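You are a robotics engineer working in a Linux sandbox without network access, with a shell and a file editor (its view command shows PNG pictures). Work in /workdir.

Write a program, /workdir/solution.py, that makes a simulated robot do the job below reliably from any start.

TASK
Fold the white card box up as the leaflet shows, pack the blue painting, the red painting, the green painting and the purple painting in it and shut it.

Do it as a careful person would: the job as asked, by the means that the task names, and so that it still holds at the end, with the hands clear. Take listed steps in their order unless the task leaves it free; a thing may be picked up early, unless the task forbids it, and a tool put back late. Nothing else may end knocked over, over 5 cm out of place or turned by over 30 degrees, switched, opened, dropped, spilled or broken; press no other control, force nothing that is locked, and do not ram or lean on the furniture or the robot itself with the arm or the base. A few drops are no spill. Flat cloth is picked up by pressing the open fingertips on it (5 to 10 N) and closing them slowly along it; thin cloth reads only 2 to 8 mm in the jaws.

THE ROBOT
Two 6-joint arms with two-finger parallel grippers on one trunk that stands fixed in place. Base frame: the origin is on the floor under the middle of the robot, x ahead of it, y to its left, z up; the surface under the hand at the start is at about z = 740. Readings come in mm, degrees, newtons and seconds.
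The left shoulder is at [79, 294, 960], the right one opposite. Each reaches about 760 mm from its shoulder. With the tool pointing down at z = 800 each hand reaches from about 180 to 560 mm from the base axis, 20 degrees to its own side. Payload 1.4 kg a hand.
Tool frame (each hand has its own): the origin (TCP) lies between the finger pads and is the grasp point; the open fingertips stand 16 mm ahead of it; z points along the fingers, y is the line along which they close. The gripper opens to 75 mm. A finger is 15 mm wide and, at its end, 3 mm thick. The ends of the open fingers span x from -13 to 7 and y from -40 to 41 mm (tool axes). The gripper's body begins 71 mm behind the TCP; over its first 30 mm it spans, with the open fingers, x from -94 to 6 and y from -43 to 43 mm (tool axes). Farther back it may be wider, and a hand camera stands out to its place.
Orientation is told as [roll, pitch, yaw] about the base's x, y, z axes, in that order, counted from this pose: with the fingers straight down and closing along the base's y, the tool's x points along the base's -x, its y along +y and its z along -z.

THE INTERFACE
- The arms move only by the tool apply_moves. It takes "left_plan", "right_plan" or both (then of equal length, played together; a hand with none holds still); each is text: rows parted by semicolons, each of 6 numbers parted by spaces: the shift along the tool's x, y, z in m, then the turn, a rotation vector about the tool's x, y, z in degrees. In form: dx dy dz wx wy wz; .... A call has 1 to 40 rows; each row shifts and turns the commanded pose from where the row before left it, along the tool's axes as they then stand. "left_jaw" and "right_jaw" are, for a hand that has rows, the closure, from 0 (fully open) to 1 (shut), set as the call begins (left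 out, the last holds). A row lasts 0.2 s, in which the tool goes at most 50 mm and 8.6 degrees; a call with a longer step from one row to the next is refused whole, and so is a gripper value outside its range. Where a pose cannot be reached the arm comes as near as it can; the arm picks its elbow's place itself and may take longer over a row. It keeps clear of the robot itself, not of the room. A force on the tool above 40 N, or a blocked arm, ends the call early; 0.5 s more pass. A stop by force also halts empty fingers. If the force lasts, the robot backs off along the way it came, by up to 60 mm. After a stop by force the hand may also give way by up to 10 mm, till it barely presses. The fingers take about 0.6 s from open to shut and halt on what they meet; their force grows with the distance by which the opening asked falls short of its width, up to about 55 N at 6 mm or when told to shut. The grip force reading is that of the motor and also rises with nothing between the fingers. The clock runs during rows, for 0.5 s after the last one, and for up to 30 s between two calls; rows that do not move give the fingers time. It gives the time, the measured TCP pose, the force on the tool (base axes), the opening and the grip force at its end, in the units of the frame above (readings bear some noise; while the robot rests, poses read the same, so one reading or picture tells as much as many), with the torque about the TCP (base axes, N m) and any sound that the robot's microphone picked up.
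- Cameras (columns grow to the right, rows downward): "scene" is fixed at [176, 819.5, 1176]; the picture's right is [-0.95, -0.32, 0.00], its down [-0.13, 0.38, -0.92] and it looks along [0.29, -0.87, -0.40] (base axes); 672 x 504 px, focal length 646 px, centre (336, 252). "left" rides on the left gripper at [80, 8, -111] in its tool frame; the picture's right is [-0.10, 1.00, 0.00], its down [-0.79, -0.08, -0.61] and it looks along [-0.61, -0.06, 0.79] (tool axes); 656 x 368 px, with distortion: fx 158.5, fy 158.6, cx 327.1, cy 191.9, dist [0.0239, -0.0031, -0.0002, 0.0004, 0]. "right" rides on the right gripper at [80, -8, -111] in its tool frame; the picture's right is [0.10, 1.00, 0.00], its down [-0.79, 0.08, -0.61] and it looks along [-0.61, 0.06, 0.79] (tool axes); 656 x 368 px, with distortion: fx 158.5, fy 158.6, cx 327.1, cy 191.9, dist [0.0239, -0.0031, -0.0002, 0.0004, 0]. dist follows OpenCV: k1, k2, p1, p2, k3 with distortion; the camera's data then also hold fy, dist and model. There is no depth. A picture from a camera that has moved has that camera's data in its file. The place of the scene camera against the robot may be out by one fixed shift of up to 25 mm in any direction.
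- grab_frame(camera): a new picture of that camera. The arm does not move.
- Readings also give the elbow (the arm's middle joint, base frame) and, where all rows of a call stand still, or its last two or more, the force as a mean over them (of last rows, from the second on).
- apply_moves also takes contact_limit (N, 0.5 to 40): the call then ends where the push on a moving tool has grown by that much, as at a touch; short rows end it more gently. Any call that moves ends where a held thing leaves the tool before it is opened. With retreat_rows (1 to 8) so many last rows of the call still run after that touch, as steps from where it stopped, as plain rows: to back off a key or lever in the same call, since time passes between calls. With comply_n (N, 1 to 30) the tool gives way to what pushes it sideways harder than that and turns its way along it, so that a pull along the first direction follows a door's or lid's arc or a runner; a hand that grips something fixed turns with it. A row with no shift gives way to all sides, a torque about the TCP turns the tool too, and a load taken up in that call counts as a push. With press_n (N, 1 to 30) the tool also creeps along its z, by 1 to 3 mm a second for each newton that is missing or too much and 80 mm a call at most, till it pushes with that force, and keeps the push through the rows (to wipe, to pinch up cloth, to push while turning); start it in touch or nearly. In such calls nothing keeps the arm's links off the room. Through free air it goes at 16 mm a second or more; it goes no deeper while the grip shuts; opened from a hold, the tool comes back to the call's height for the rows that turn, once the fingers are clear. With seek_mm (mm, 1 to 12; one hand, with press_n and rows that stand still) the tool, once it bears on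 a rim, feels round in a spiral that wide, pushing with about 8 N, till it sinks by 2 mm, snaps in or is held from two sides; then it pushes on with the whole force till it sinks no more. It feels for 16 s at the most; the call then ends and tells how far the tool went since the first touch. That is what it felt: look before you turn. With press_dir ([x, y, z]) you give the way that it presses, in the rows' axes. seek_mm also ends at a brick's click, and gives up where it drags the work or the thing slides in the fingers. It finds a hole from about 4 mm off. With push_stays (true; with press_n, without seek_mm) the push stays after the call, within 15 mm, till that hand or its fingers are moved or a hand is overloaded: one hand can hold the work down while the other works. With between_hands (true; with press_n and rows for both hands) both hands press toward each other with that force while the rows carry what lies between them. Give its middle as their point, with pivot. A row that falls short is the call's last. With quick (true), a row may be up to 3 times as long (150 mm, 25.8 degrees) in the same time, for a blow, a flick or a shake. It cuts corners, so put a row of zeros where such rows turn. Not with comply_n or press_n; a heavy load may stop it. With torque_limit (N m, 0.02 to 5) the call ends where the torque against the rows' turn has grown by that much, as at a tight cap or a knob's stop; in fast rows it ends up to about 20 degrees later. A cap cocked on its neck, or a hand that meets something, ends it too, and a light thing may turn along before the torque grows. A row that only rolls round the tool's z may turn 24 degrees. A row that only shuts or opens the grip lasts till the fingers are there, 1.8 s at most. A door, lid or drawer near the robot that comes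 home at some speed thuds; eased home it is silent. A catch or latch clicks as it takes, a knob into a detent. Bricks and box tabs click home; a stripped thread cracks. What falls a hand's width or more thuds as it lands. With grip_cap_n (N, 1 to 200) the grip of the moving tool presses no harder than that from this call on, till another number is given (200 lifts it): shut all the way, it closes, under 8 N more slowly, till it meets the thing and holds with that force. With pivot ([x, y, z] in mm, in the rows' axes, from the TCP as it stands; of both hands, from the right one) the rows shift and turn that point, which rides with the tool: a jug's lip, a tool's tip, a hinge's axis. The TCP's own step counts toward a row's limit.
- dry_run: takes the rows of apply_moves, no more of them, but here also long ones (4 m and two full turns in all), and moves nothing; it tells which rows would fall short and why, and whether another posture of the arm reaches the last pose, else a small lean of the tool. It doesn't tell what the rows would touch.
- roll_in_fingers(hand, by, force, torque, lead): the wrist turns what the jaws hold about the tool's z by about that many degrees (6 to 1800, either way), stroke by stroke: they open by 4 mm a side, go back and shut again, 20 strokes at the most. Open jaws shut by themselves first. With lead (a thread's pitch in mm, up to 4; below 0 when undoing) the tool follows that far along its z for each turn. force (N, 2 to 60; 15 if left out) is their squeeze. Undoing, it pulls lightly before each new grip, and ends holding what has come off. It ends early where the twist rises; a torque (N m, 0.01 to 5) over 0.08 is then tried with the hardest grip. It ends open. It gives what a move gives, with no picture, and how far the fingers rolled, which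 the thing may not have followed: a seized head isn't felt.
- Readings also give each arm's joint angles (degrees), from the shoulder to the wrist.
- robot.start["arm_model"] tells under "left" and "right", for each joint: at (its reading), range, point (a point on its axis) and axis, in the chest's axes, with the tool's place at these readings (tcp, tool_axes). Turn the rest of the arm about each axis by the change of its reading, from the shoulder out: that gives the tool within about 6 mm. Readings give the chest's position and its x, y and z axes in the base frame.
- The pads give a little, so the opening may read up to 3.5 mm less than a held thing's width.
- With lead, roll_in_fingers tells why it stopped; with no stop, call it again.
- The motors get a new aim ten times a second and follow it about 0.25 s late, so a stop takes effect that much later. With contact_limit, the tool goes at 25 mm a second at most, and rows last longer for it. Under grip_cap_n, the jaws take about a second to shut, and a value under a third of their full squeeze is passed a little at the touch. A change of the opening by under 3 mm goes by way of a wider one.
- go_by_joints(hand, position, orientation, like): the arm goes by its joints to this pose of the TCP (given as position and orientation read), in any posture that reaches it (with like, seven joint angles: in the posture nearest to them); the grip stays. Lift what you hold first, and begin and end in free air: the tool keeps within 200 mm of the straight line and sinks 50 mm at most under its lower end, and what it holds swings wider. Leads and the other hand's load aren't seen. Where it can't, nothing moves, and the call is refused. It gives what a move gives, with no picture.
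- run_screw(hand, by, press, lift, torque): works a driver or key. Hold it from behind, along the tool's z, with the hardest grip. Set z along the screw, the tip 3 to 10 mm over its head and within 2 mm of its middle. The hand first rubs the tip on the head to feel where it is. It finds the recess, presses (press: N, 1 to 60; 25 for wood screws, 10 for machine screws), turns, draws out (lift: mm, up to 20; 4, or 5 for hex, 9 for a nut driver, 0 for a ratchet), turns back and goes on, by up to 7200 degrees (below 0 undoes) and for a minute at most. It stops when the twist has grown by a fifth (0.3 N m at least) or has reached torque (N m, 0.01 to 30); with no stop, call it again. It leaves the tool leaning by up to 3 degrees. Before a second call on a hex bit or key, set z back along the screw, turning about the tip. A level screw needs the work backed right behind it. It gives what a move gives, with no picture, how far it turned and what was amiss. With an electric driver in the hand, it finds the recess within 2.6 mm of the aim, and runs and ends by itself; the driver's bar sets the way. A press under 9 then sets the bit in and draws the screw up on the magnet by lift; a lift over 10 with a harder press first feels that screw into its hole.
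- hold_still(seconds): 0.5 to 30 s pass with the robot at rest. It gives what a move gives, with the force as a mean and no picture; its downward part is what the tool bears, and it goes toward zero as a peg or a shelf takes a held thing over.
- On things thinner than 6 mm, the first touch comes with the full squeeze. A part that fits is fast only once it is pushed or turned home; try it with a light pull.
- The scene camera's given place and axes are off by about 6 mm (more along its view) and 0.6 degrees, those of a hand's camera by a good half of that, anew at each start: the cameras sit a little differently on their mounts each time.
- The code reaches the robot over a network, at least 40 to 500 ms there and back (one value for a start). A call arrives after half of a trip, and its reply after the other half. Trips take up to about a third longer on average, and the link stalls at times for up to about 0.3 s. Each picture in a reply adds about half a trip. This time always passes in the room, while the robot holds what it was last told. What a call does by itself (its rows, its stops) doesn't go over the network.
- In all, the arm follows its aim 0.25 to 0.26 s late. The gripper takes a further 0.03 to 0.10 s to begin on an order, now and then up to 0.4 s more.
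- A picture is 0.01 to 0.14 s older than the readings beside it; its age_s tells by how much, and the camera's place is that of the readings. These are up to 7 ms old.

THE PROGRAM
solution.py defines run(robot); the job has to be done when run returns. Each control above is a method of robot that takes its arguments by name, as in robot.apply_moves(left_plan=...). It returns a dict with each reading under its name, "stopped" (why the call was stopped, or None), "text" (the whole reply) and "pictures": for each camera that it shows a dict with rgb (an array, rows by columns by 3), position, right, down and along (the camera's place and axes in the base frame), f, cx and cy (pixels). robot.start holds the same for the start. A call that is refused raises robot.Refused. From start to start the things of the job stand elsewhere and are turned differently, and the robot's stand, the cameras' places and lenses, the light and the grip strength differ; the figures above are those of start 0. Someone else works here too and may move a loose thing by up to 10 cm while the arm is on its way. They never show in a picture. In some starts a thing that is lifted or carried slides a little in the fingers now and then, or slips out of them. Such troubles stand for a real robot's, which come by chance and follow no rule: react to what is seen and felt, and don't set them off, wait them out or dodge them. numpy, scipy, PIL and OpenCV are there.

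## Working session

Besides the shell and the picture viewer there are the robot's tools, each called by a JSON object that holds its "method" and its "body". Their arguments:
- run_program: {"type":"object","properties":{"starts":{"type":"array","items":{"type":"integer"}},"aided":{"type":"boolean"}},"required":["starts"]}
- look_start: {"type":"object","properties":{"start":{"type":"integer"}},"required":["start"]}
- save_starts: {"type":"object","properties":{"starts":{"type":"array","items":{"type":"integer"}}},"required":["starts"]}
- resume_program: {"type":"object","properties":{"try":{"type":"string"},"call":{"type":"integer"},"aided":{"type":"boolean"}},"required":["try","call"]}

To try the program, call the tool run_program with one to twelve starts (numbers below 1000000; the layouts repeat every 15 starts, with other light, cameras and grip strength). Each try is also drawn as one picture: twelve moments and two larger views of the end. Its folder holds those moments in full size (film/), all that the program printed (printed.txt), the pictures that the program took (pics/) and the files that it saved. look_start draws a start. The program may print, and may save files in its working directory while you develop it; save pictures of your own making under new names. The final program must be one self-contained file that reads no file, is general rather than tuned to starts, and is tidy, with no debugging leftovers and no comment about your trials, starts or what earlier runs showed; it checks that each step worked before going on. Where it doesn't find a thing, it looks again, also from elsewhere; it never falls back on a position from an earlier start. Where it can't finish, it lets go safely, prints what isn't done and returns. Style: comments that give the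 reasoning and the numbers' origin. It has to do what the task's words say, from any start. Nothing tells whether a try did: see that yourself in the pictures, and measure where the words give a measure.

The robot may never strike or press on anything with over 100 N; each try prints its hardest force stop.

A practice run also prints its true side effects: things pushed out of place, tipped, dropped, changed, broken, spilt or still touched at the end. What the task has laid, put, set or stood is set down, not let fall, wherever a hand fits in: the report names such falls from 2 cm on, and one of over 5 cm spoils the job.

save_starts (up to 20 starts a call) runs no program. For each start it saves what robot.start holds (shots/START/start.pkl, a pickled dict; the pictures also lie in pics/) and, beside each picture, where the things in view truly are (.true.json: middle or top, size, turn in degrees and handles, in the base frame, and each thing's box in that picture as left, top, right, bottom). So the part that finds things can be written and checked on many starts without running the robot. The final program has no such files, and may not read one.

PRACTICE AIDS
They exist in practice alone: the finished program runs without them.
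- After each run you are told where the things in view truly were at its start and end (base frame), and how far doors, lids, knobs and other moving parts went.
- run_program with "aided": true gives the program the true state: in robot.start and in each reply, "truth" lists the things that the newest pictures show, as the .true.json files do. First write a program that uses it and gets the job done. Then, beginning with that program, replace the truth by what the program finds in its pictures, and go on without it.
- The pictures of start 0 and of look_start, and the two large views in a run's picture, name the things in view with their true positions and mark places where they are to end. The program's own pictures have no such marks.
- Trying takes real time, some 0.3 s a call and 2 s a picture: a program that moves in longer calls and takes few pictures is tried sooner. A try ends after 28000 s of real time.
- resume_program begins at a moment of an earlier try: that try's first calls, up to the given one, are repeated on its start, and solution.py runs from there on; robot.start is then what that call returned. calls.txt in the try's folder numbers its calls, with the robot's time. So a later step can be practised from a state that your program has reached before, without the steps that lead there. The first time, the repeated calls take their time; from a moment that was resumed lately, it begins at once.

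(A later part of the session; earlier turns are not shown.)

```bash
cd /workdir/dev; cat p_see.py
```

```text
# ------------------------------------------------------------------------------------------------------------------- the box

# The card's thickness. Its creases hinge in its middle plane.
CARD = 3.0


def blank():
    """name: (parent, a point on the crease, the axis that folds it up, outline, which of the outline's edges are cut).

    The sizes are measured from pictures of the flat blank. The box's frame lies in the middle of its floor, with x to the
    right as seen from the front and y toward the lid. The front rolls over into a double wall (front, top, inner) round the
    sides' front ears; the back ears are called heels here. The lid has a wing at each side and a flap at its end.
    """
    def both(half):
        return half + [(-x, y) for x, y in half[::-1]]
    tabbed = [(32, -160.3), (35, -163.2), (66.5, -163.2), (69, -160.3), (86, -160.3), (89, -118.7)]
    panels = {
        'floor': (None, None, None, both([(91.5, -69), (91.5, 69)]), '0000'),
        'front': ('floor', (0, -69), -X, both([(93.2, -112.2), (93.2, -75), (91.5, -69)]), '100010'),
        'top': ('front', (0, -112.2), -X, both([(89, -118.7), (89, -112.2)]), '0000'),
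        'inner': ('top', (0, -118.7), -X, both(tabbed), '010110110101'),
        'back': ('floor', (0, 69), X, both([(91.5, 69), (91.5, 112.3)]), '1010'),
        'lid': ('back', (0, 112.3), X, both([(87, 112.3), (87, 240)]), '0000'),
        'flap': ('lid', (0, 240), X, both([(82.5, 240), (70.6, 275.7)]), '1110'),
    }
    wing = [(87, 118.5), (94, 119.5), (98.5, 122.2), (110.4, 135.2), (122.2, 157), (122.2, 220.6), (87, 234.4)]
    right = {
        'side': ('floor', (91.5, 0), -Y, [(91.5, -65.7), (134.6, -65.7), (134.6, 65.7), (91.5, 65.7)], '0100'),
        'ear': ('side', (0, -65.7), -X, [(94.8, -122), (122.7, -122), (132.7, -101.7), (132.7, -65.7), (94.8, -65.7)], '11101'),
        'heel': ('side', (0, 65.7), X, [(94.8, 65.7), (132.7, 65.7), (132.7, 96.4), (122.7, 116.6), (94.8, 116.6)], '01111'),
        'wing': ('lid', (87, 0), -Y, wing, '0011110'),
    }
    for name, (parent, point, axis, outline, cuts) in right.items():
        panels[name + 'R'] = (parent + 'R' * (parent == 'side'), point, axis, outline, cuts)
        panels[name + 'L'] = (parent + 'L' * (parent == 'side'), (-point[0], point[1]), axis * [1, -1, 1],
                              [(-x, y) for x, y in outline[::-1]], cuts[-2::-1] + cuts[-1])
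    return panels


PANELS = blank()
NAMES = list(PANELS)
CREASES = NAMES[1:]
SIDES, WINGS, EARS, HEELS = ((name + 'R', name + 'L') for name in ('side', 'wing', 'ear', 'heel'))
COVER = ('lid', 'flap', *WINGS)
# The two holes in the floor that take the inner wall's tabs.
SLOTS = [[(x - 18.3, -64.9), (x - 18.3, -60.3), (x + 18.3, -60.3), (x + 18.3, -64.9)] for x in (50.3, -50.3)]


def edge_samples(step=5.0):
    """Points along the cut edges and the creases: panel, flat place, direction, and whether the edge is cut."""
    rows = []
    for k, outline, cuts in [(k, *PANELS[name][3:]) for k, name in enumerate(NAMES)] + [(0, slot, '1111') for slot in SLOTS]:
        _, point, axis = PANELS[NAMES[k]][:3]
        for a, b, cut in zip(np.array(outline, float), np.roll(outline, -1, 0), cuts):
            if cut == '1' or (k and np.allclose((np.array([a, b]) - point) @ axis[1::-1], 0)):
                length = np.linalg.norm(b - a)
                n, d = max(1, int((length - 4) / step)), (b - a) / length
                rows += [(k, *(a + b) / 2 + d * step * (i - (n - 1) / 2), *d, cut == '1') for i in range(n)]
    rows = np.array(rows)
    return rows[:, 0].astype(int), rows[:, 1:3], rows[:, 3:5], rows[:, 5] > 0


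def border(name):
    """A panel's convex hull as eight half planes (x, y, offset), negative inside."""
    planes = ConvexHull(PANELS[name][3]).equations
    return np.vstack([planes, np.tile([0.0, 0.0, -1.0], (8 - len(planes), 1))])


def rim(name):
    """A panel's outline, in pieces so short that the lens leaves them straight."""
    outline = np.array(PANELS[name][3], float)
    P = np.vstack([np.linspace(a, b, 1 + int(np.linalg.norm(b - a) / 20), endpoint=False)
                   for a, b in zip(outline, np.roll(outline, -1, 0))])
    return np.c_[P, np.full(len(P), CARD / 2)]


def lineage(name):
    """The panel and all those that it hangs on."""
    return [name] + (lineage(PANELS[name][0]) if PANELS[name][0] else [])


EDGE_PANEL, EDGE_POINT, EDGE_ALONG, EDGE_CUT = edge_samples()
BORDERS, RIMS = np.array([border(name) for name in NAMES]), [rim(name) for name in NAMES]
PARENT = np.array([NAMES.index(PANELS[name][0] or name) for name in NAMES])
# MOVES[panel, crease]: whether that crease moves that panel.
MOVES = np.array([[crease in lineage(name) for crease in NAMES] for name in NAMES])


def frames(angles):
    """For each panel the move that takes its flat coordinates to its folded place in the box's frame."""
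    out = {'floor': np.eye(4)}
    for name in CREASES:
        parent, point, axis = PANELS[name][:3]
        out[name] = out[parent] @ about(axis, angles.get(name, 0.0), [*point, CARD / 2])
    return out


def placed(B, angles):
    """The panels' frames for a box at B."""
    return B @ np.array(list(frames(angles).values()))


def outlines(F):
    return [ap(T, points) for T, points in zip(F, RIMS)]


def hanging_on(names):
    """Which panels these creases move."""
    return MOVES[:, [NAMES.index(name) for name in names]].any(1)


# ------------------------------------------------------------------------------------------------------------------ pictures

# The bench's wood in neutral light, as red, green and blue. Each camera's cast is taken out by bringing the bench to this.
BENCH = np.array([1.0, 0.84, 0.61])


def level_grid(middle, half, scale, height):
    """Points on a level plane: rows run along the base's x, columns along its y."""
    u, v = (np.arange(-h, h + 1e-6, scale) for h in half)
    return np.stack(np.broadcast_arrays(middle[0] + u[:, None], middle[1] + v[None], height), -1)


class View:
    """One picture, with its lens and the best known pose of its camera.

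    `tint` is the bench's colour in this camera. `hands` are the grippers' poses and gaps, which tell their black from shadow.
    Brightness is always taken against `level`, that of lit card, so that the light and the exposure don't matter.
    """

    def __init__(self, picture, tint=None, pose=None, hands=None):
        axes = np.array([picture['right'], picture['down'], picture['along']], float).T
        self.pose = tf(Rotation.from_matrix(axes).as_matrix(), picture['position']) if pose is None else pose
        self.f = np.array([picture['f'], picture.get('fy', picture['f'])], float)
        self.centre = np.array([picture['cx'], picture['cy']], float)
        self.dist = np.array(picture.get('dist', np.zeros(5)), float)
        rgb = np.asarray(picture['rgb'], np.float32)
        self.level = float(np.percentile(rgb[..., 2], 97))
        self.black = self.robot_mask(rgb, hands)
        if tint is None:
            P = level_grid((470, 0), (210, 400), 10, TABLE)
            colours = self.sample(rgb, self.project(P), 0)[self.shows(P)]
            tint = np.median(colours / (colours[:, :1] + 1), 0)
        self.tint = tint
        self.rgb = rgb * (BENCH / tint).astype(np.float32)
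        # White card differs most from wood in blue. Blue over red is 0.61 for wood and near 1 for card, also in shadow.
        self.blue = cv2.GaussianBlur(rgb[..., 2], (0, 0), 0.6)
        soft = cv2.GaussianBlur(self.rgb, (0, 0), 0.8) + 3
        self.pale = np.minimum(soft[..., 2] / soft[..., 0], 1.0)
        card = np.clip((self.pale - 0.76) / 0.1, -1, 1) * (self.black == 0) * (soft.min(2) > 0.4 * soft.max(2))
        card = cv2.resize(card.astype(np.float32), None, fx=1 / 3, fy=1 / 3, interpolation=cv2.INTER_AREA)
        # White beyond the part of the bench that the arms reach is the leaflet or the wall.
        P = self.on_level(3 * np.indices(card.shape)[::-1].reshape(2, -1).T + 1, TABLE).reshape(*card.shape, 3)
        self.card = np.where((np.abs(P[..., 0] - 470) < 280) & (np.abs(P[..., 1]) < 480), card, np.minimum(card, 0))

    def robot_mask(self, rgb, hands):
        """The pixels that the black grippers take up, with a rim for their blur."""
        black = (rgb.max(2) < max(45, 0.36 * self.level)).astype(np.uint8)
        if hands:
            near = np.zeros_like(black)
            for P in (ap(T, part) for T, gap in hands for part in hand_parts(gap)):
                P = P[ap(inv(self.pose), P)[:, 2] > 15]
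                if len(P):
                    cv2.fillConvexPoly(near, cv2.convexHull(self.project(P).astype(np.int32)), 1)
            black &= cv2.dilate(near, np.ones((13, 13), np.uint8))
        black = cv2.morphologyEx(black, cv2.MORPH_OPEN, np.ones((3, 3) if hands else (9, 9), np.uint8))
        return cv2.dilate(black, np.ones((5, 5), np.uint8))

    def project(self, P, pose=None):
        """The pixels of points, by OpenCV's lens model; points beside or behind the camera land outside the picture."""
        Pc = ap(inv(self.pose if pose is None else pose), P)
        z = np.maximum(Pc[..., 2], np.hypot(Pc[..., 0], Pc[..., 1]) / 4 + 1e-6)
        x, y = Pc[..., 0] / z, Pc[..., 1] / z
        k1, k2, p1, p2, k3 = self.dist
        r = np.minimum(x * x + y * y, 7.0)
        g = 1 + r * (k1 + r * (k2 + r * k3))
        bent = x * g + 2 * p1 * x * y + p2 * (r + 2 * x * x), y * g + p1 * (r + 2 * y * y) + 2 * p2 * x * y
        return np.stack(bent, -1) * self.f + self.centre

    def rays(self, uv):
        K = np.array([[self.f[0], 0, self.centre[0]], [0, self.f[1], self.centre[1]], [0, 0, 1]])
        xy = cv2.undistortPoints(np.asarray(uv, float).reshape(-1, 1, 2), K, self.dist).reshape(-1, 2)
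        return np.c_[xy, np.ones(len(xy))]

    def on_level(self, uv, height):
        """Where these pixels' rays meet a level plane; far away if they don't."""
        d = self.rays(uv) @ self.pose[:3, :3].T
        return self.pose[:3, 3] + d * (self.pose[2, 3] - height) / np.maximum(-d[:, 2:], 1e-3)

    @staticmethod
    def sample(image, uv, outside=np.nan):
        u, v = np.moveaxis(uv.astype(np.float32), -1, 0)
        return cv2.remap(image, u, v, cv2.INTER_LINEAR, borderMode=cv2.BORDER_CONSTANT, borderValue=(outside,) * 3)

    def shows(self, P):
        """Whether these points are in the picture and not behind a gripper."""
        return self.sample(self.black, self.project(P), 1) == 0


def visible_edges(view, pose, F, panels):
    """The samples of these panels that a camera at `pose` should see as an edge: panel, point, pixel, outward normal, kind.

    A face that looks up or into the box is white, and ends where the light falls (kind 0). A face that looks at the bench is
    as brown as the bench: there the outline counts, which is a rise of light beyond a dark cut edge (1) or else a step either
    way (2). A crease counts where it is an outline, with both its panels on one side of the line of sight and neither seen
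    nearly edge on, and as a ridge between a lit level face and an upright one.
    """
    index = np.flatnonzero(panels[EDGE_PANEL])
    k, cut, eye = EDGE_PANEL[index], EDGE_CUT[index], pose[:3, 3]
    own, parent = F[k], F[PARENT[k]]

    def in_plane(T, flat):
        return np.einsum('kij,kj->ki', T[:, :3, :2], flat)
    P = in_plane(own, EDGE_POINT[index]) + own[:, :3, 2] * CARD / 2 + own[:, :3, 3]
    flat_out = EDGE_ALONG[index, ::-1] * [1, -1]
    along, out, sight = in_plane(own, EDGE_ALONG[index]), in_plane(own, flat_out), eye - P
    across = np.cross(along, sight)
    across /= np.linalg.norm(across, axis=1)[:, None] + 1e-9
    a, b = (across * out).sum(1), (across * in_plane(parent, flat_out)).sum(1)
    across *= np.sign(a)[:, None]
    side = np.sign((sight * own[:, :3, 2]).sum(1))
    face = own[:, :3, 2] * side[:, None]
    kind = np.where(cut & (face[:, 2] > -0.35 * side), 0, np.where(cut & ((sight * out).sum(1) > 0), 1, 2))
    up, parent_up = own[:, 2, 2], parent[:, 2, 2]
    ridge = ~cut & (a * b > 0) & (side < 0) & (np.abs(up - parent_up) > 0.6) & (np.minimum(up, parent_up) < -0.6)

    # What is seen is not the card's middle plane but the corner of it that makes the step.
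    corner = np.where(ridge[:, None], -0.85 * (own[:, :3, 2] + parent[:, :3, 2]), across)
    P = P + CARD / 2 * np.where(cut[:, None], face * np.where(kind == 1, -1, 1)[:, None], corner)
    keep = np.where(cut, np.abs(a) > 0.08, ((a * b < 0) | ridge) & (np.abs(a) > 0.25 * (P[:, 2] < TABLE + 6)))
    keep &= view.shows(ap(view.pose @ inv(pose), P)[None])[0]
    k, cut, P, along, across, kind = (values[keep] for values in (k, cut, P, along, across, kind))

    # A sample is hidden if its line of sight passes through another panel.
    Q, e = ((points[None] - F[:, None, :3, 3]) @ F[:, :3, :3] - CARD / 2 * Z for points in (P, eye[None]))
    t = Q[..., 2] / (Q[..., 2] - e[..., 2] + 1e-9)
    hit = Q[..., :2] + t[..., None] * (e - Q)[..., :2]
    covered = (t > 0) & (t < 1) & ((hit @ BORDERS[..., :2].transpose(0, 2, 1) + BORDERS[:, None, :, 2]).max(2) < 1.0)
    covered[k, np.arange(len(k))] = False
    covered[PARENT[k], np.arange(len(k))] &= cut
    free = ~covered.any(0)

    uv, ahead, aside = view.project(np.array([P, P + 0.1 * along, P + 0.1 * across])[:, free], pose)
    normal = (ahead - uv)[:, ::-1] * [1, -1]
    normal *= (np.sign(((aside - uv) * normal).sum(1)) / (np.linalg.norm(normal, axis=1) + 1e-12))[:, None]
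    return k[free], P[free], uv, normal, kind[free]


def edge_steps(view, uv, normal, kind, reach):
    """How much the picture looks like an edge of that kind, at half-pixel offsets out to `reach` across each sample.

    The step is taken over two pixels, the cameras' blur, and averaged along the edge against their grain.
    """
    s = np.arange(-reach - 1, reach + 1.01, 0.5)
    points, along = uv[:, None] + s[None, :, None] * normal[:, None], normal[:, None, ::-1] * [1, -1]
    blue, pale = (sum(view.sample(image, points + d * along) for d in (-2, 0, 2)) / 3 for image in (view.blue, view.pale))
    blue[view.sample(view.black, points, 1) > 0] = np.nan
    fall = (blue[:, :-4] - blue[:, 4:]) / (np.maximum(blue[:, :-4], blue[:, 4:]) + 0.25 * view.level)
    fade = 0.4 * np.maximum(pale[:, :-4] - pale[:, 4:], 0)
    # In front of other card, a white face may also end with a rise of light.
    white = np.clip((pale[:, :-4] - 0.66) / 0.12, 0, 1) * (np.maximum(fall, -0.6 * fall * (pale[:, 4:] > 0.78)) + fade)
    return s[2:-2], np.nan_to_num(np.choose(kind[:, None], [white, -fall, np.abs(fall) + fade]))


def cover(view, F):
    """How much more card than bench is seen where the box would show white faces, in patches of 5 x 5 pixels."""
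    mask, eye, rims = np.zeros(view.card.shape, np.uint8), view.pose[:3, 3], outlines(F)
    corners = np.round((view.project(np.vstack(rims)) - 1) / 3 * 8).astype(np.int32)
    polygons = np.split(corners, np.cumsum([len(P) for P in rims])[:-1])
    side = np.sign(((eye - F[:, :3, 3]) * F[:, :3, 2]).sum(1))
    # The flat panels are painted first, then the standing ones from far to near.
    for k in np.argsort([(P[:, 2].max() > TABLE + 12) * 1000 - np.linalg.norm(P.mean(0) - eye) for P in rims]):
        cv2.fillPoly(mask, [polygons[k]], int(side[k] * (F[k, 2, 2] + 0.35) > 0), shift=3)
    return float(view.card[mask > 0].sum()) * 9 / 25


def agreement(views, cameras, F, panels, reach):
    """The edge samples of these panels that the pictures bear out, less those that they don't, plus a share of `cover`."""
    total = 0.0
    for view, pose in zip(views, cameras):
        uv, normal, kind = visible_edges(view, pose, F, panels)[2:]
        total += 0.3 * cover(view, F)
        if len(uv):
            total += (np.clip(edge_steps(view, uv, normal, kind, reach)[1].max(1) / 0.16, 0, 1) - 0.55).sum()
    return total


class Fit:
    """The box's place, its creases and the cameras' poses, drawn to the edges in some pictures by robust least squares.

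    `box` (mm, degrees), `creases` (name: degrees) and `camera` (degrees, mm) give how far each may be off; the default for the
    cameras is what the calibrated arms are good for. Panels that hang on a crease in `skip` are left out. The edges are
    looked for within each of `reaches` (pixels) in turn. Afterwards `hits` and `samples` count each panel's edge samples that
    were found and looked for, `spread` tells how well each crease is known, and `doubt` (mm) how well the box's place.
    """

    def __init__(self, views, B, angles, creases, box=(8, 3), camera=(0.25, 0.8), skip=(), reaches=(10, 6, 3, 2, 2)):
        prior = np.r_[box[0], box[0], box[1], [creases.get(name, 0) for name in CREASES], np.tile(np.repeat(camera, 3), len(views))]
        prior = np.diag(1 / (prior ** 2 + 1e-6))
        panels, x, H = ~hanging_on(skip), np.zeros(len(prior)), prior
        for reach in (*reaches, None):
            self.B, self.angles = slid(B, x), {name: angles.get(name, 0.0) + d for name, d in zip(CREASES, x[3:])}
            self.cameras = [nudge(view.pose, d) for view, d in zip(views, x[3 + len(CREASES):].reshape(-1, 6))]
            k, miss, J = map(np.concatenate, zip(*(self.measure(views, i, panels, reach or 2) for i in range(len(views)))))
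            found, step = np.isfinite(miss), np.zeros(len(x))
            for _ in range(6 if reach else 0):
                # An edge is good to about 0.9 pixels; one that is off by much of the reach is some other edge.
                w = 1 / (1 + ((miss + J @ step)[found] / (reach / 4)) ** 2) ** 2 / 0.9 ** 2
                H = J[found].T @ (J[found] * w[:, None]) + prior
                step = -np.linalg.solve(H, J[found].T @ (w * miss[found]) + prior @ x)
            x = x + step
        self.hits, self.samples = (dict(zip(NAMES, np.bincount(some, minlength=len(NAMES)))) for some in (k[np.abs(miss) < 1], k))
        spread = np.sqrt(np.diag(np.linalg.inv(H)))
        self.spread, self.doubt = dict(zip(CREASES, spread[3:])), max(spread[0], spread[1], 2 * spread[2])
        self.found = sum(self.hits.values())
        self.missed, self.share = len(k) - self.found, self.found / (len(k) + 1e-9)

    def shows(self, name, expected):
        """Whether the edges that hang on this crease were found and tell its angle. Fewer will do if they say what was expected."""
        hits, samples = (sum(counts[panel] for panel in NAMES if name in lineage(panel)) for counts in (self.hits, self.samples))
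        share = 0.35 if abs(self.angles[name] - expected) < 4.5 else 0.55
        return hits >= 4 and hits > share * samples and self.spread[name] < 2.7

    def measure(self, views, i, panels, reach):
        """For each sample in one picture: its panel, how many pixels it lies beyond its edge, and how each unknown moves it."""
        view, pose, F = views[i], self.cameras[i], placed(self.B, self.angles)
        k, P, uv, normal, kind = visible_edges(view, pose, F, panels)
        J = np.zeros((len(k), 3 + len(CREASES) + 6 * len(views)))
        if not len(k):
            return k, np.zeros(0), J
        # Of two clear steps the nearer one is taken, and its peak is placed by a parabola. Under 7 % it is the wood's grain.
        s, step = edge_steps(view, uv, normal, kind, reach)

        def around(j):
            return (step[np.arange(len(k)), j + d] for d in (-1, 0, 1))
        j = np.clip((np.minimum(step, 0.35) * (1 - 0.5 * (s / reach) ** 2) + 0.2 * step).argmax(1), 1, len(s) - 2)
        a, b, c = around(j)
        j = np.clip(j + np.sign(c - a).astype(int) * (np.maximum(a, c) > b), 1, len(s) - 2)
        a, b, c = around(j)
        miss = np.where(b > 0.07, -s[j] - 0.25 * np.clip((a - c) / (a - 2 * b + c - 1e-9), -2, 2), np.nan)
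        gradient = ((view.project(P + 0.01 * np.eye(3)[:, None], pose) - uv) * normal).sum(2).T / 0.01

        def turning(point):
            return np.radians(np.cross(P - point, gradient))
        J[:, :2], J[:, 2] = gradient[:, :2], turning(self.B[:3, 3])[:, 2]
        for m, name in enumerate(CREASES, 1):
            _, point, axis = PANELS[name][:3]
            J[:, 2 + m] = MOVES[k, m] * (turning(ap(F[m], [*point, CARD / 2])) @ F[m, :3, :3] @ axis)
        J[:, 3 + len(CREASES) + 6 * i:][:, :6] = -np.c_[turning(pose[:3, 3]), gradient]
        return k, miss, J


STRIDES = [np.array(d) for d in sorted(itertools.product((0, 1, -1), repeat=3), key=np.count_nonzero) if np.count_nonzero(d) < 3]
# Where a crease may rest. Pressed right over, it springs back to less than 125 degrees; the ears stop the front at upright,
# and only they can also be bent the wrong way.
SPANS = {**dict.fromkeys(CREASES, (0, 125)), **dict.fromkeys(EARS + HEELS, (-30, 125)), 'front': (0, 100), 'inner': (0, 140)}


def climb(score, x, sizes, turn):
    """Hill climbing over (x, y, yaw) in ever shorter strides; `turn` degrees count as one millimetre."""
    for size in sizes:
        for _ in range(6):
            x, last = max((x + size * d * [1, 1, turn] for d in STRIDES), key=score), x
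            if np.allclose(x, last):
                break
    return x


def search_box(views, B, angles):
    """Places near B at which the box's outline covers most card. A loose thing may have been moved by 10 cm."""
    F = placed(np.eye(4), angles)

    def score(x):
        return sum(cover(view, slid(B, x) @ F) for view in views)
    grid = itertools.product(range(-120, 121, 40), range(-120, 121, 40), range(-36, 37, 18))
    return [slid(B, climb(score, x, (16, 8, 4, 2), 0.45)) for x in sorted(grid, key=score)[-4:]]


def scan(views, fit, angles, names):
    """The angles with the named creases set as the pictures bear out best; the expected ones win a near tie."""
    panels, step = hanging_on(names), 3 * len(names)
    options = [{**angles, **dict(zip(names, values))} for values in itertools.product(*(range(*SPANS[n], step) for n in names))]

    def score(option):
        return agreement(views, fit.cameras, placed(fit.B, option), panels, 1 + step / 6) + 3 * (option is angles)
    return max([angles] + options, key=score)


def track(views, B, angles, unsure=(), fixed=()):
    """The fit of the box near B. Each group in `unsure` names creases that may stand at any angle; `fixed` ones can't have moved.

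    The box is placed first, by its sure panels alone; if that fits badly, it is searched for.
    """
    creases = {name: 0.6 if name in fixed else 3 for name in CREASES}

    def settle(place):
        stiff = {name: spread / 3 for name, spread in creases.items()}
        return Fit(views, place, angles, stiff, skip=[group[0] for group in unsure], reaches=(10, 8, 6, 4, 2, 2))

    def merit(fit):
        return fit.found - 0.8 * fit.missed + 0.3 * sum(cover(view, placed(fit.B, angles)) for view in views)
    fit = settle(B)
    if fit.share < 0.8 or fit.doubt > 2:
        fit = max([fit] + [settle(place) for place in search_box(views, B, angles)], key=merit)
        fit = max([fit] + [settle(slid(fit.B, 12 * d)) for d in STRIDES[1:] if not d[2]], key=merit)
    for group in unsure:
        angles = scan(views, fit, angles, group)
    return Fit(views, fit.B, angles, {**creases, **{name: 6 for group in unsure for name in group}}, reaches=(5, 3, 2, 2))


def match_blank(view, middle, span, yaws, scale):
    """The flat blank's best place within `span` of `middle`, by its white against the bench in a plan view of `scale` mm a pixel."""
    reach = 320  # The flap's corners lie 285 mm from the middle of the floor.
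    P = level_grid(middle, (span + reach,) * 2, scale, TABLE + CARD)
    rgb = view.sample(view.rgb, view.project(P), 0)
    white = np.clip((rgb[..., 2] / (rgb[..., 0] + 1) - 0.77) / 0.08, -1, 1)
    white[(rgb.min(2) < 0.7 * rgb.max(2)) | (rgb[..., 2] < 0.4 * view.level)] = -1
    white = (white * view.shows(P)).astype(np.float32)
    band, best = np.ones((int(48 / scale) + 1,) * 2, np.uint8), (-np.inf, None)
    for yaw in yaws:
        shape = np.zeros((int(2 * reach / scale) + 1,) * 2, np.uint8)
        for panel in PANELS.values():
            corners = (np.array(panel[3]) @ rot(Z, yaw)[:2, :2].T + reach)[:, ::-1] / scale
            cv2.fillPoly(shape, [np.round(16 * corners).astype(np.int32)], 1, shift=4)
        # A band inside the outline is to be white and one outside it is not; the middle counts for less.
        template = 2.0 * shape - cv2.dilate(shape, band) - 0.6 * cv2.erode(shape, band)
        scores = cv2.matchTemplate(white, template.astype(np.float32), cv2.TM_CCORR) / np.abs(template).sum()
        _, score, _, (col, row) = cv2.minMaxLoc(scores)
        if score > best[0]:
            best = (score, flat_pose(middle[0] - span + row * scale, middle[1] - span + col * scale, yaw))
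    return best[1]


# The points of the open fingers that their own camera sees, in the hand's frame.
TIP_MARKS = np.array([[6.0, -39.2, -2.1], [6.0, 39.2, -2.1]])


def fingertips(view, mount):
    """The pixel of each open finger's point, found as the apex of its dark outline; None if the ground behind it is unfit."""
    tips = []
    for guess in view.project(TIP_MARKS, mount):
        u, v = np.meshgrid(np.arange(-13, 13, 0.125), np.arange(-13, 16, 0.125))
        patch = view.sample(view.blue, np.stack([u, v], -1) + guess)
        dark, light = np.percentile(patch, [4, 70])
        if light - dark < 0.3 * view.level:
            return None
        _, labels, stats, _ = cv2.connectedComponentsWithStats((patch < dark + 0.45 * (light - dark)).astype(np.uint8))
        rows, cols = np.nonzero(labels == 1 + stats[1:, cv2.CC_STAT_AREA].argmax())
        top = rows < rows.min() + 12
        if rows.min() == 0 or np.ptp(cols[top]) > 48:
            return None
        tips.append(guess + [u[0, 0] + cols[top].mean() / 8, v[0, 0] + rows.min() / 8])
    return np.array(tips)
```

```bash
cd /workdir/dev; cat p_arm.py p_cal.py
```

```text
# ------------------------------------------------------------------------------------------------------------------ the arms

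# How the soft joints behave, identified from commands, readings and the hand cameras' poses as seen against the blank.
STIFFNESS = np.array([80, 80, 80, 10, 10, 10]) * np.pi / 180  # N m for each degree that a joint lags its command
DEAD_BAND = np.array([0.28, 0.68, 0.55, 0.38, 0.4, 0.38])  # degrees by which friction stops a joint short
BACKLASH = np.array([0.125, 0.03, 0.02, 0.03, 0.04, 0.03])  # degrees by which a link trails its motor
SAG = np.array([0, 0.04, 0.1, 0.4, 0.5, 0.5])  # degrees for each N m by which a link bends away from its reading
PLAY = np.array([0, 0, 0, 0.06, 0.06, 0.06])  # degrees of play, taken up by the least load
MASSES = np.array([0, 1.5, 1.0, 0.45, 0.4, 0.8])  # kg, of the link beyond each joint

# Balls (link, x, y, z, radius) that cover an arm with the margin that its controller keeps, as dry_run tells it.
BALLS = np.array([(0, 0, 0, 264, 50), (0, 0, 0, 204, 52), (1, 16, 0, 60, 80), (1, 120, 0, 60, 28), (1, 175, 0, 60, 30),
                  (1, 229, 0, 62, 45), (1, 252, 0, 62, 45), (2, 22, 0, 0, 42), (2, 84, 0, 46, 25), (2, 55, 0, 71, 30),
                  (3, -10, 0, 5, 29), (3, 5, 0, 72, 30), (4, -45, 0, -164, 30), (4, -45, 0, -110, 40), (4, 82, 0, -128, 26),
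                  (4, 43, 0, -140, 12), (4, -45, 0, -60, 25)]
                 + [(4, x, side * y, z, r) for side in (1, -1)
                    for x, y, z, r in ((3, 55, -76, 10), (-45, 52, -80, 13), (-85, 53, -76, 12), (-15, 36, -20, 15))], float)
# The heights at which hands may cross the bench, from just over the tray's walls to over the raised lid.
HEIGHTS = TABLE + np.array([75, 110, 150, 190, 220])
# Where a hand is out of the other one's way and still looks toward the box.
PARK = {hand: tool([290, -380 * SIGN[hand], 920], 30 * SIGN[hand]) for hand in HANDS}
OPEN = 75


def jacobian(hand, q):
    T, points, axes = forward(hand, q)
    return np.vstack([np.cross(axes, T[:3, 3] - points).T * np.pi / 180, axes.T])


def weight_torque(hand, q):
    """The torque (N m) of the arm's own weight about each joint."""
    T, P, A = forward(hand, q)
    centres = np.array([P[0], (P[1] + P[2]) / 2, (P[2] + P[3]) / 2, (P[3] + P[4]) / 2, P[4], ap(T, [-35, 0, -105])])
    lever = np.cumsum((MASSES[:, None] * centres)[::-1], 0)[::-1] - np.cumsum(MASSES[::-1])[::-1, None] * P
    return -9.81e-3 * (A[:, 0] * lever[:, 1] - A[:, 1] * lever[:, 0])


def balls(hand, q):
    F = link_frames(hand, q)[BALLS[:, 0].astype(int)]
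    return np.einsum('kij,kj->ki', F[:, :3, :3], BALLS[:, 1:4]) + F[:, :3, 3]


def apart(joints):
    """The least room between the two arms at these joint angles."""
    return (cdist(*(balls(hand, joints[hand]) for hand in HANDS)) - BALLS[:, 4] - BALLS[:, 4:]).min()


def trunk_room(hand, q):
    """The room between an arm and the robot's stand, which the controller guards out to x = 160, |y| = 430 and z = 875."""
    P = balls(hand, q)
    beyond = np.c_[P[:, 0], np.abs(P[:, 1]), P[:, 2]] - [160, 430, 875]
    return (np.linalg.norm(np.maximum(beyond, 0), axis=1) + np.minimum(beyond.max(1), 0) - BALLS[:, 4]).min()


def hand_room(T, gap, panels):
    """How far the hand at T stays from these panels, each given as the move into its frame and its bounds there."""
    P, least = ap(T, np.vstack(hand_parts(gap))), 50.0
    for into, low, high in panels:
        Q = ap(into, P)
        least = min(least, np.linalg.norm(Q - np.clip(Q, low, high), axis=1).min())
    return least


def waypoint(w):
    """A pose, or a pose with a force or with a force and a moment, as (pose, push)."""
    return (w[0], np.r_[w[1], 0, 0, 0][:6]) if isinstance(w, tuple) else (w, np.zeros(6))


def row(A, B):
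    """The shift and the turn of the TCP, in its own axes, that take the fingertips from A to B."""
    D = inv(A @ tf(None, -TIP * Z)) @ B @ tf(None, -TIP * Z)
    return D[:3, 3], rotvec(D[:3, :3])


class Arm:
    """What is known of one arm: its calibration, what it was told and where it has got to.

    `errors` holds six joint offsets and the turn and shift of the arm's base. `told` is the commanded pose, `q` the joints'
    readings, `aim` the readings that were meant and `push` the force and moment (N mm) that the fingertips were to exert.
    `way` and `slack` tell which way each command and each joint last went (-1 to 1), which friction and backlash depend on.
    """

    def __init__(self, hand, start):
        self.hand, self.errors, self.told = hand, np.zeros(12), read_pose(start, hand)
        view = View(start['pictures'][hand])
        self.mount, self.tint = inv(self.told) @ view.pose, view.tint
        self.band, self.bias, self.trim = DEAD_BAND.copy(), np.zeros(6), np.zeros(6)
        self.way, self.slack, self.push = np.zeros(6), np.zeros(6), np.zeros(6)
        self.q = inverse(hand, self.told)[0]
        self.read(start)
        self.aim, self.sure = self.q.copy(), True

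    def read(self, reply):
        q = inverse(self.hand, read_pose(reply, self.hand))[0]
        self.slack = np.clip(self.slack + (q - self.q) / 0.25, -1, 1)
        self.q = q
        self.force = np.array(reply[self.hand + '_wrist_force'], float)
        self.torque = np.array(reply[self.hand + '_torque'], float)
        self.width = reply[self.hand + '_gripper_width']

    def halt(self, moved):
        """After a stop the controller may aim at the measured pose. For a hand that stood, the force tells whether it does."""
        lag = inverse(self.hand, self.told)[0] - self.q
        felt = self.effort(self.q, -np.r_[self.force, 1000 * self.torque]) / STIFFNESS
        if moved or np.linalg.norm((lag - felt) * STIFFNESS) > np.linalg.norm(felt * STIFFNESS) + 1:
            self.told = forward(self.hand, self.q + felt * (np.linalg.norm(self.force) > 6))[0]
            self.aim, self.push, self.trim = self.q.copy(), np.zeros(6), np.zeros(6)
        self.sure = False

    def effort(self, q, push):
        """The joint torques (N m) that make the fingertips exert a push."""
        J = jacobian(self.hand, q)
        return J[:3].T @ push[:3] * (0.18 / np.pi) + J[3:].T @ push[3:] / 1000

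    def give(self, q, slack, effort):
        """How far the links lie from the joints' readings."""
        torque = weight_torque(self.hand, q) - effort
        return SAG * torque + PLAY * np.tanh(torque / 0.1) - BACKLASH * slack

    def stand(self, errors):
        base = tf(None, arm_base(self.hand))
        return nudge(base, errors[6:]) @ inv(base)

    def model(self, links, errors):
        return self.stand(errors) @ forward(self.hand, links + errors[:6])[0]

    @property
    def links(self):
        """The links' angles. The load on them shows in how far the joints lag beyond their friction."""
        lag = inverse(self.hand, self.told)[0] - self.q - self.bias
        return self.q + self.give(self.q, self.slack, STIFFNESS * (lag - np.clip(lag, -self.band, self.band)))

    @property
    def pose(self):
        """Where the fingertips truly are."""
        return self.model(self.links, self.errors)

    @property
    def goal(self):
        """Where they were meant to be."""
        return self.model(self.aim + self.give(self.aim, self.way, self.effort(self.aim, self.push)), self.errors)

    def joints(self, G, push=np.zeros(6)):
        """The joint readings at which the fingertips truly are at G, and the room left to the joints' ends."""
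        q, room = inverse(self.hand, inv(self.stand(self.errors)) @ G)
        q = q - self.errors[:6]
        q = q - self.give(q, self.way, self.effort(q, push))
        return q, min(room, joint_room(q))

    def room(self, G):
        """Degrees to spare at G; 3 mm from the robot's stand count as one."""
        q, room = self.joints(G)
        return min(room, trunk_room(self.hand, q) / 3 - 3)

    def bearable(self, q, push, stuck=False):
        """The push, cut down (sideways first) to what the controller lets pass, if need be with the arm `stuck` where it is.

        It calls an arm blocked once the command lies 28 degrees of a joint or 80 mm beyond it; under load it allows 50 mm and
        4 mm a newton, up to 150 mm. Some 20 mm of that are kept in hand.
        """
        pushes = push * np.clip(np.linspace(0, 2, 81)[:, None] - [1, 1, 0, 1, 1, 1], 0, 1)
        turn = self.effort(q, pushes.T).T / STIFFNESS + stuck * (q - self.q)
        lag = np.linalg.norm(turn @ jacobian(self.hand, q)[:3].T, axis=1)
        allowed = np.clip(30 + 4 * np.linalg.norm(pushes[:, :3], axis=1), 62, 128) + 8 * stuck
        return pushes[np.flatnonzero((lag < allowed) & (np.abs(turn).max(1) < 25)).max(initial=0)]

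    def hardest(self, G):
        """The greatest upright force that can be asked for at G."""
        return self.bearable(self.joints(G)[0], np.r_[40 * Z, 0, 0, 0])[2]

    def order(self, q, push):
        """The pose to command so that the joints come to rest at q while the fingertips exert `push`."""
        free = q + self.effort(q, push) / STIFFNESS
        self.way = np.clip(self.way + (free - self.aim - self.effort(self.aim, self.push) / STIFFNESS) / 0.12, -1, 1)
        self.aim, self.push = q, push
        q = np.clip(free + self.band * self.way + self.bias + self.trim, LIMITS[:, 0] + 1.5, LIMITS[:, 1] - 1.5)
        q[2] = max(q[2], 24.0)  # The arm is straight at 14 degrees, where the controller might flip the elbow.
        return forward(self.hand, q)[0]

    def learn(self):
        """After a long free move, what is left of the error tunes the friction and weight terms."""
        error = np.clip(self.aim - self.q + self.trim, -0.6, 0.6)
        self.band = np.clip(self.band + 0.12 * error * self.way, 0.6 * DEAD_BAND, 1.6 * DEAD_BAND)
        self.bias = np.clip(self.bias + 0.2 * error, -0.8, 0.8)


class Rig:
    """Both arms, moved in true poses of the point between their fingertips."""

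    def __init__(self, robot):
        self.robot, self.heard = robot, ''
        self.arms = {hand: Arm(hand, robot.start) for hand in HANDS}

    def __getitem__(self, hand):
        return self.arms[hand]

    def play(self, plans, jaws=None, **options):
        """Runs lists of (joint angles, push), split up where a row would pass 50 mm or 8.6 degrees, in calls of 40 rows."""
        count = max(len(plan) for plan in plans.values())
        orders = {h: [self[h].told] + [self[h].order(*plan[min(i, len(plan) - 1)]) for i in range(count)] for h, plan in plans.items()}
        steps = []
        for i in range(count):
            rows = [row(*poses[i:i + 2]) for poses in orders.values()]
            n = int(np.ceil(max(max(np.linalg.norm(d) / 48, np.linalg.norm(w) / 8.3, 1e-6) for d, w in rows)))
            steps += [{h: blend(*poses[i:i + 2], (k + 1) / n) for h, poses in orders.items()} for k in range(n)]
        for part in (steps[first:first + 40] for first in range(0, len(steps), 40)):
            call = dict(options)
            for hand in plans:
                poses = [self[hand].told] + [step[hand] for step in part]
                call[hand + '_plan'] = ';'.join('%.6f %.6f %.6f %.4f %.4f %.4f' % (*d / 1000, *w) for d, w in map(row, poses, poses[1:]))
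                if jaws and hand in jaws:
                    call[hand + '_jaw'] = float(np.clip(1 - jaws[hand] / OPEN, 0, 1))
            reply = self.robot.apply_moves(**call)
            self.heard += reply['text']
            for hand, arm in self.arms.items():
                arm.told = part[-1].get(hand, arm.told)
                arm.read(reply)
            if reply['stopped'] or 'out of reach' in reply['text']:
                for hand, arm in self.arms.items():
                    arm.halt(hand in plans)
                raise (Slip if 'left the tool' in reply['text'] else Trouble)(reply['stopped'] or 'a place is out of reach')

    def joints_at(self, hand, G, push=np.zeros(6)):
        """The joint angles for G. A few degrees short will do, as the orders are cut to the joints' ranges."""
        q, room = self[hand].joints(G, push)
        if room < -4:
            raise Trouble('a place is out of the %s arm\'s reach' % hand)
        return q

    def move(self, paths, jaws=None, mm=10.0, deg=5.0, rest=0, **options):
        """Straight lines through each hand's waypoints, by at most `mm`, `deg` and 2.5 N a row; then `rest` rows of standing."""
        paths = {h: [waypoint(w) for w in (path if isinstance(path, list) else [path])] for h, path in paths.items()}
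        plans, here = {h: [] for h in paths}, {h: (self[h].goal, self[h].push) for h in paths}

        def rows(A, a, B, b):
            turn = np.linalg.norm(rotvec(A[:3, :3].T @ B[:3, :3]))
            return int(np.ceil(max(np.linalg.norm(B[:3, 3] - A[:3, 3]) / mm, turn / deg, np.linalg.norm(b[:3] - a[:3]) / 2.5, 1e-6)))
        for i in range(max(len(path) for path in paths.values())):
            there = {h: path[min(i, len(path) - 1)] for h, path in paths.items()}
            n = max(rows(*here[h], *there[h]) for h in paths)
            for h, t in itertools.product(paths, np.arange(1, n + 1) / n):
                push = here[h][1] * (1 - t) + there[h][1] * t
                q = self.joints_at(h, blend(here[h][0], there[h][0], t), push)
                plans[h].append((q, self[h].bearable(q, push)))
            here = there
        self.play({h: plan + plan[-1:] * rest for h, plan in plans.items()}, jaws, **options)

    def grip(self, hand, G, force, width):
        """Shuts the fingers at G on a thing of this width, waiting on if they were slow to start."""
        for rest in (4, 2):
            self.move({hand: G}, {hand: 0}, rest=rest, grip_cap_n=force)
            if self[hand].width < width + 2:
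                break

    def reachable(self, hand, G, beside=None, room=5):
        """G, drawn toward the arm and leant outward until the joints have room, and so has the other arm if it is at `beside`."""
        out = (G[:3, 3] - arm_base(hand)) * [1, 1, 0]
        out /= np.linalg.norm(out)
        for k in range(30):
            T = shifted(about(np.cross(out, Z), min(2.0 * k, 40), G[:3, 3]) @ G, -3.0 * k * out)
            q, spare = self[hand].joints(T)
            if spare >= room and (beside is None or apart({hand: q, other(hand): self[other(hand)].joints(beside)[0]}) > 20):
                return T
        return G

    def lifted(self, hand, T, height):
        return T if T[2, 3] >= height else self.reachable(hand, shifted(T, Z * (height - T[2, 3])), room=0)

    def crossing(self, at, goals, over, count):
        """The joint angles at which the hands cross from `at` to the goals, no lower than `over`."""
        ends = [{h: self[h].joints(self.lifted(h, T, over))[0] for h, T in poses.items()} for poses in (at, {**at, **goals})]
        return [{h: ends[0][h] * (1 - t) + ends[1][h] * t for h in at} for t in np.linspace(0, 1, count)]

    def travel(self, goals, jaws=None, panels=()):
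        """Flies the hands over the standing panels: together, in turn, or with one parked first, whichever keeps them apart."""
        def merit(stages):
            # The ends of a flight are given, so it is the room on the way that counts.
            at, least = {h: self[h].goal for h in HANDS}, 30
            for stage in stages:
                way = self.crossing(at, stage, HEIGHTS[0], 13)
                least = min(least, *(apart(q) + 25 * abs(k / 6 - 1) ** 3 for k, q in enumerate(way)))
                at.update(stage)
            return least - len(stages)

        def clears(stage, over):
            way = self.crossing({h: self[h].goal for h in stage}, stage, over, 11)
            return all(hand_room(self[h].model(q[h], self[h].errors), OPEN, panels) > 18 for q in way for h in stage)
        final = {**{h: self[h].goal for h in HANDS}, **goals}
        ways = [[goals]] + [[{h: goals[h]} for h in order if h in goals] for order in (HANDS, HANDS[::-1])]
        ways += [[{a: PARK[a]}, {b: final[b]}, {a: final[a]}] for a, b in (HANDS, HANDS[::-1])]
        for stage in max(ways, key=merit):
            over = next((over for over in HEIGHTS if clears(stage, over)), HEIGHTS[-1])
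            self.fly(stage, {h: gap for h, gap in (jaws or {}).items() if h in stage}, over)

    def fly(self, goals, jaws=None, over=None):
        """Through free air by the joints, easing in at the end; with `over`, by way of that height above both ends."""
        stops = {}
        for hand, G in goals.items():
            arm = self[hand]
            above = [arm.joints(self.lifted(hand, T, over))[0] for T in (arm.goal, G)] if over else []
            stops[hand], arm.trim = [arm.aim, *above, self.joints_at(hand, G)], np.zeros(6)
        plans, legs = {hand: [] for hand in goals}, 3 if over else 1
        for i in range(legs):
            # These degrees a row keep the tool within about what one row allows.
            n = int(np.ceil(max(np.max(np.abs(q[i + 1] - q[i]) / [4, 4, 5, 7, 7, 8]) for q in stops.values()))) + 1
            shares = 1 - (1 - np.arange(1, n + 1) / n) ** (1.4 if i == legs - 1 else 1)
            for hand, q in stops.items():
                plans[hand] += [(q[i] + (q[i + 1] - q[i]) * t, np.zeros(6)) for t in shares]
        self.play(plans, jaws)
        for hand in goals:
            if not self[hand].sure:
                self.resync(self[hand])
            self[hand].learn()

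    def resync(self, arm):
        """After a stop the commanded pose is only roughly known. Telling it outright makes the rows that follow exact again."""
        turn = Rotation.from_matrix(arm.told[:3, :3] @ DOWN).as_euler('xyz', degrees=True)
        with contextlib.suppress(self.robot.Refused):
            arm.read(self.robot.go_by_joints(hand=arm.hand, position=ap(arm.told, -TIP * Z).tolist(), orientation=turn.tolist()))
            arm.sure = True

    def settle(self, hand, within):
        """Works off the error that friction has left, in free air. A joint that has overshot must first cross its dead band."""
        arm = self[hand]
        for _ in range(4):
            if np.linalg.norm(arm.pose[:3, 3] - arm.goal[:3, 3]) <= within:
                break
            error = arm.aim - arm.q
            wrong = np.abs(error) * np.linalg.norm(jacobian(hand, arm.q)[:3], axis=0) > 0.45 * within
            change = np.where(wrong & (error * arm.way < 0), -0.25 * arm.band * np.sign(error), 0.8 * error * wrong)
            arm.trim, arm.way = np.clip(arm.trim + change, -1.5, 1.5), np.where(wrong, np.sign(error), arm.way)
            self.play({hand: [(arm.aim, arm.push)]})

    def look(self, hand):
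        picture, arm = self.robot.grab_frame(camera=hand)['pictures'][hand], self[hand]
        return View(picture, arm.tint, arm.pose @ arm.mount, [(each.pose, each.width) for each in self.arms.values()])


# --------------------------------------------------------------------------------------------------------------- calibration

# Postures over the blank (ahead, aside, height, turn, pitch, roll) that turn each wrist joint both ways, so that the joints'
# offsets can be told apart. The first is high, to see the whole blank while the arm's errors are still unknown.
SURVEY = [(-20, 0, 140, 0, 0, 0), (10, -70, 70, -70, 0, 0), (-40, -90, 60, -20, -5, 25), (-50, 0, 60, 0, -15, 0),
          (-10, 90, 60, 30, 0, -25), (10, 40, 70, 75, 5, 0), (50, 0, 80, 0, 22, 0)]


def sight_blank(view, B):
    """The camera's pose in the frame of the flat blank near B, and how many edge samples bear it out (none: it isn't seen)."""
    fit = Fit([view], B, {}, {}, box=(0, 0), camera=(3, 10), reaches=(16, 12, 8, 5, 3, 2, 2))
    return inv(B) @ fit.cameras[0], fit.found * (fit.share > 0.7 and fit.found > 50)


def find_blank(view):
    """As sight_blank, for a blank that may lie anywhere within the arms' reach."""
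    B = match_blank(view, (450, 0), 260, np.arange(0, 360, 6), 8.0)
    return sight_blank(view, match_blank(view, B[:2, 3], 16, yaw_of(B) + np.arange(-6, 6.1, 1.5), 4.0))


def level_pose(T, within):
    """The pose on the bench of a frame in which the thing at T has the pose `within`."""
    R = rot(Z, yaw_of(T @ inv(within)))
    return tf(R, [*(T[:3, 3] - R @ within[:3, 3])[:2], TABLE])


def solve_arms(rig, B, sightings):
    """Sets both arms' errors from the cameras' poses as seen against the blank; returns its place and each sighting's miss.

    The errors are held to the size that the task names (some degrees in the wrist, some millimetres at the base), and a
    sighting is good to about 0.6 mm and 0.15 degrees.
    """
    spread = np.tile([1.0, 1.0, 1.0, 3, 3, 3, 0.4, 0.4, 0.4, 8, 8, 4], 2)

    def misses(x):
        out, errors = [x[:24] / spread, x[24:] / 100], dict(zip(HANDS, x[:24].reshape(2, 12)))
        for hand, links, C in sightings:
            T, S = rig[hand].model(links, errors[hand]), slid(B, x[24:]) @ C @ inv(rig[hand].mount)
            out += [(T[:3, 3] - S[:3, 3]) / 0.6, rotvec(T[:3, :3] @ S[:3, :3].T) / 0.15]
        return np.concatenate(out)
    x = least_squares(misses, np.r_[rig['left'].errors, rig['right'].errors, 0, 0, 0], max_nfev=6).x
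    fit = least_squares(misses, x, loss='soft_l1', f_scale=2.0, max_nfev=6)
    rig['left'].errors, rig['right'].errors = fit.x[:24].reshape(2, 12)
    return slid(B, fit.x[24:]), np.abs(fit.fun[27:]).reshape(-1, 6).max(1)


def place_camera(arm, view, marks):
    """Shifts the camera on its hand to where the rays through the fingertips' pixels meet the fingertips."""
    across = [np.eye(3) - np.outer(r, r) / (r @ r) for r in view.rays(np.median(marks, 0)) @ arm.mount[:3, :3].T]
    arm.mount[:3, 3] = np.linalg.solve(sum(across), sum(A @ mark for A, mark in zip(across, TIP_MARKS)))


def survey(rig, B):
    """Each hand looks at the flat blank from several postures, and the first one once more at the end; returns its place.

    The arms are measured against the blank, so Moved is raised if it has not stayed where it was.
    """
    sightings = []
    for hand, postures in (('left', SURVEY), ('right', SURVEY), ('left', SURVEY[:1])):
        arm, s, marks, middle = rig[hand], SIGN[hand], [], ap(B, [0, 10, 0])
        facing = tf(rot(Z, heading(middle - arm_base(hand))), middle)
        rig.fly({other(hand): PARK[other(hand)]}, {other(hand): OPEN})
        for ahead, aside, height, turn, pitch, roll in postures:
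            G = facing @ tool([ahead, s * aside, height], s * turn, pitch, s * roll)
            rig.fly({hand: rig.reachable(hand, G, PARK[other(hand)])}, {hand: OPEN})
            view, taken = rig.look(hand), sum(h == hand for h, _, _ in sightings)
            marks.append(fingertips(view, arm.mount))
            C, support = sight_blank(view, B) if taken else (None, 0)
            if not support:
                C, support = find_blank(view)
            if support:
                # Until it has had three sightings, an arm's own errors may shift what it sees by some centimetres.
                if gone(level_pose(view.pose, C), B, 0) > (18 if taken > 2 else 50):
                    raise Moved
                sightings.append((hand, arm.links, C))
                B, misses = solve_arms(rig, B, sightings)
        if postures is SURVEY:
            marks = [mark for mark in marks if mark is not None]
            if len(marks) < 2 or sum(h == hand for h, _, _ in sightings) < 5:
                raise Trouble('the %s camera does not see the blank well' % hand)
            place_camera(arm, view, marks)
    # One stray sighting is borne, unless it is the last, which ties the two arms together.
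    if np.sort(misses)[-2] > 6 or misses[-1] > 6:
        raise Moved
    return B
```

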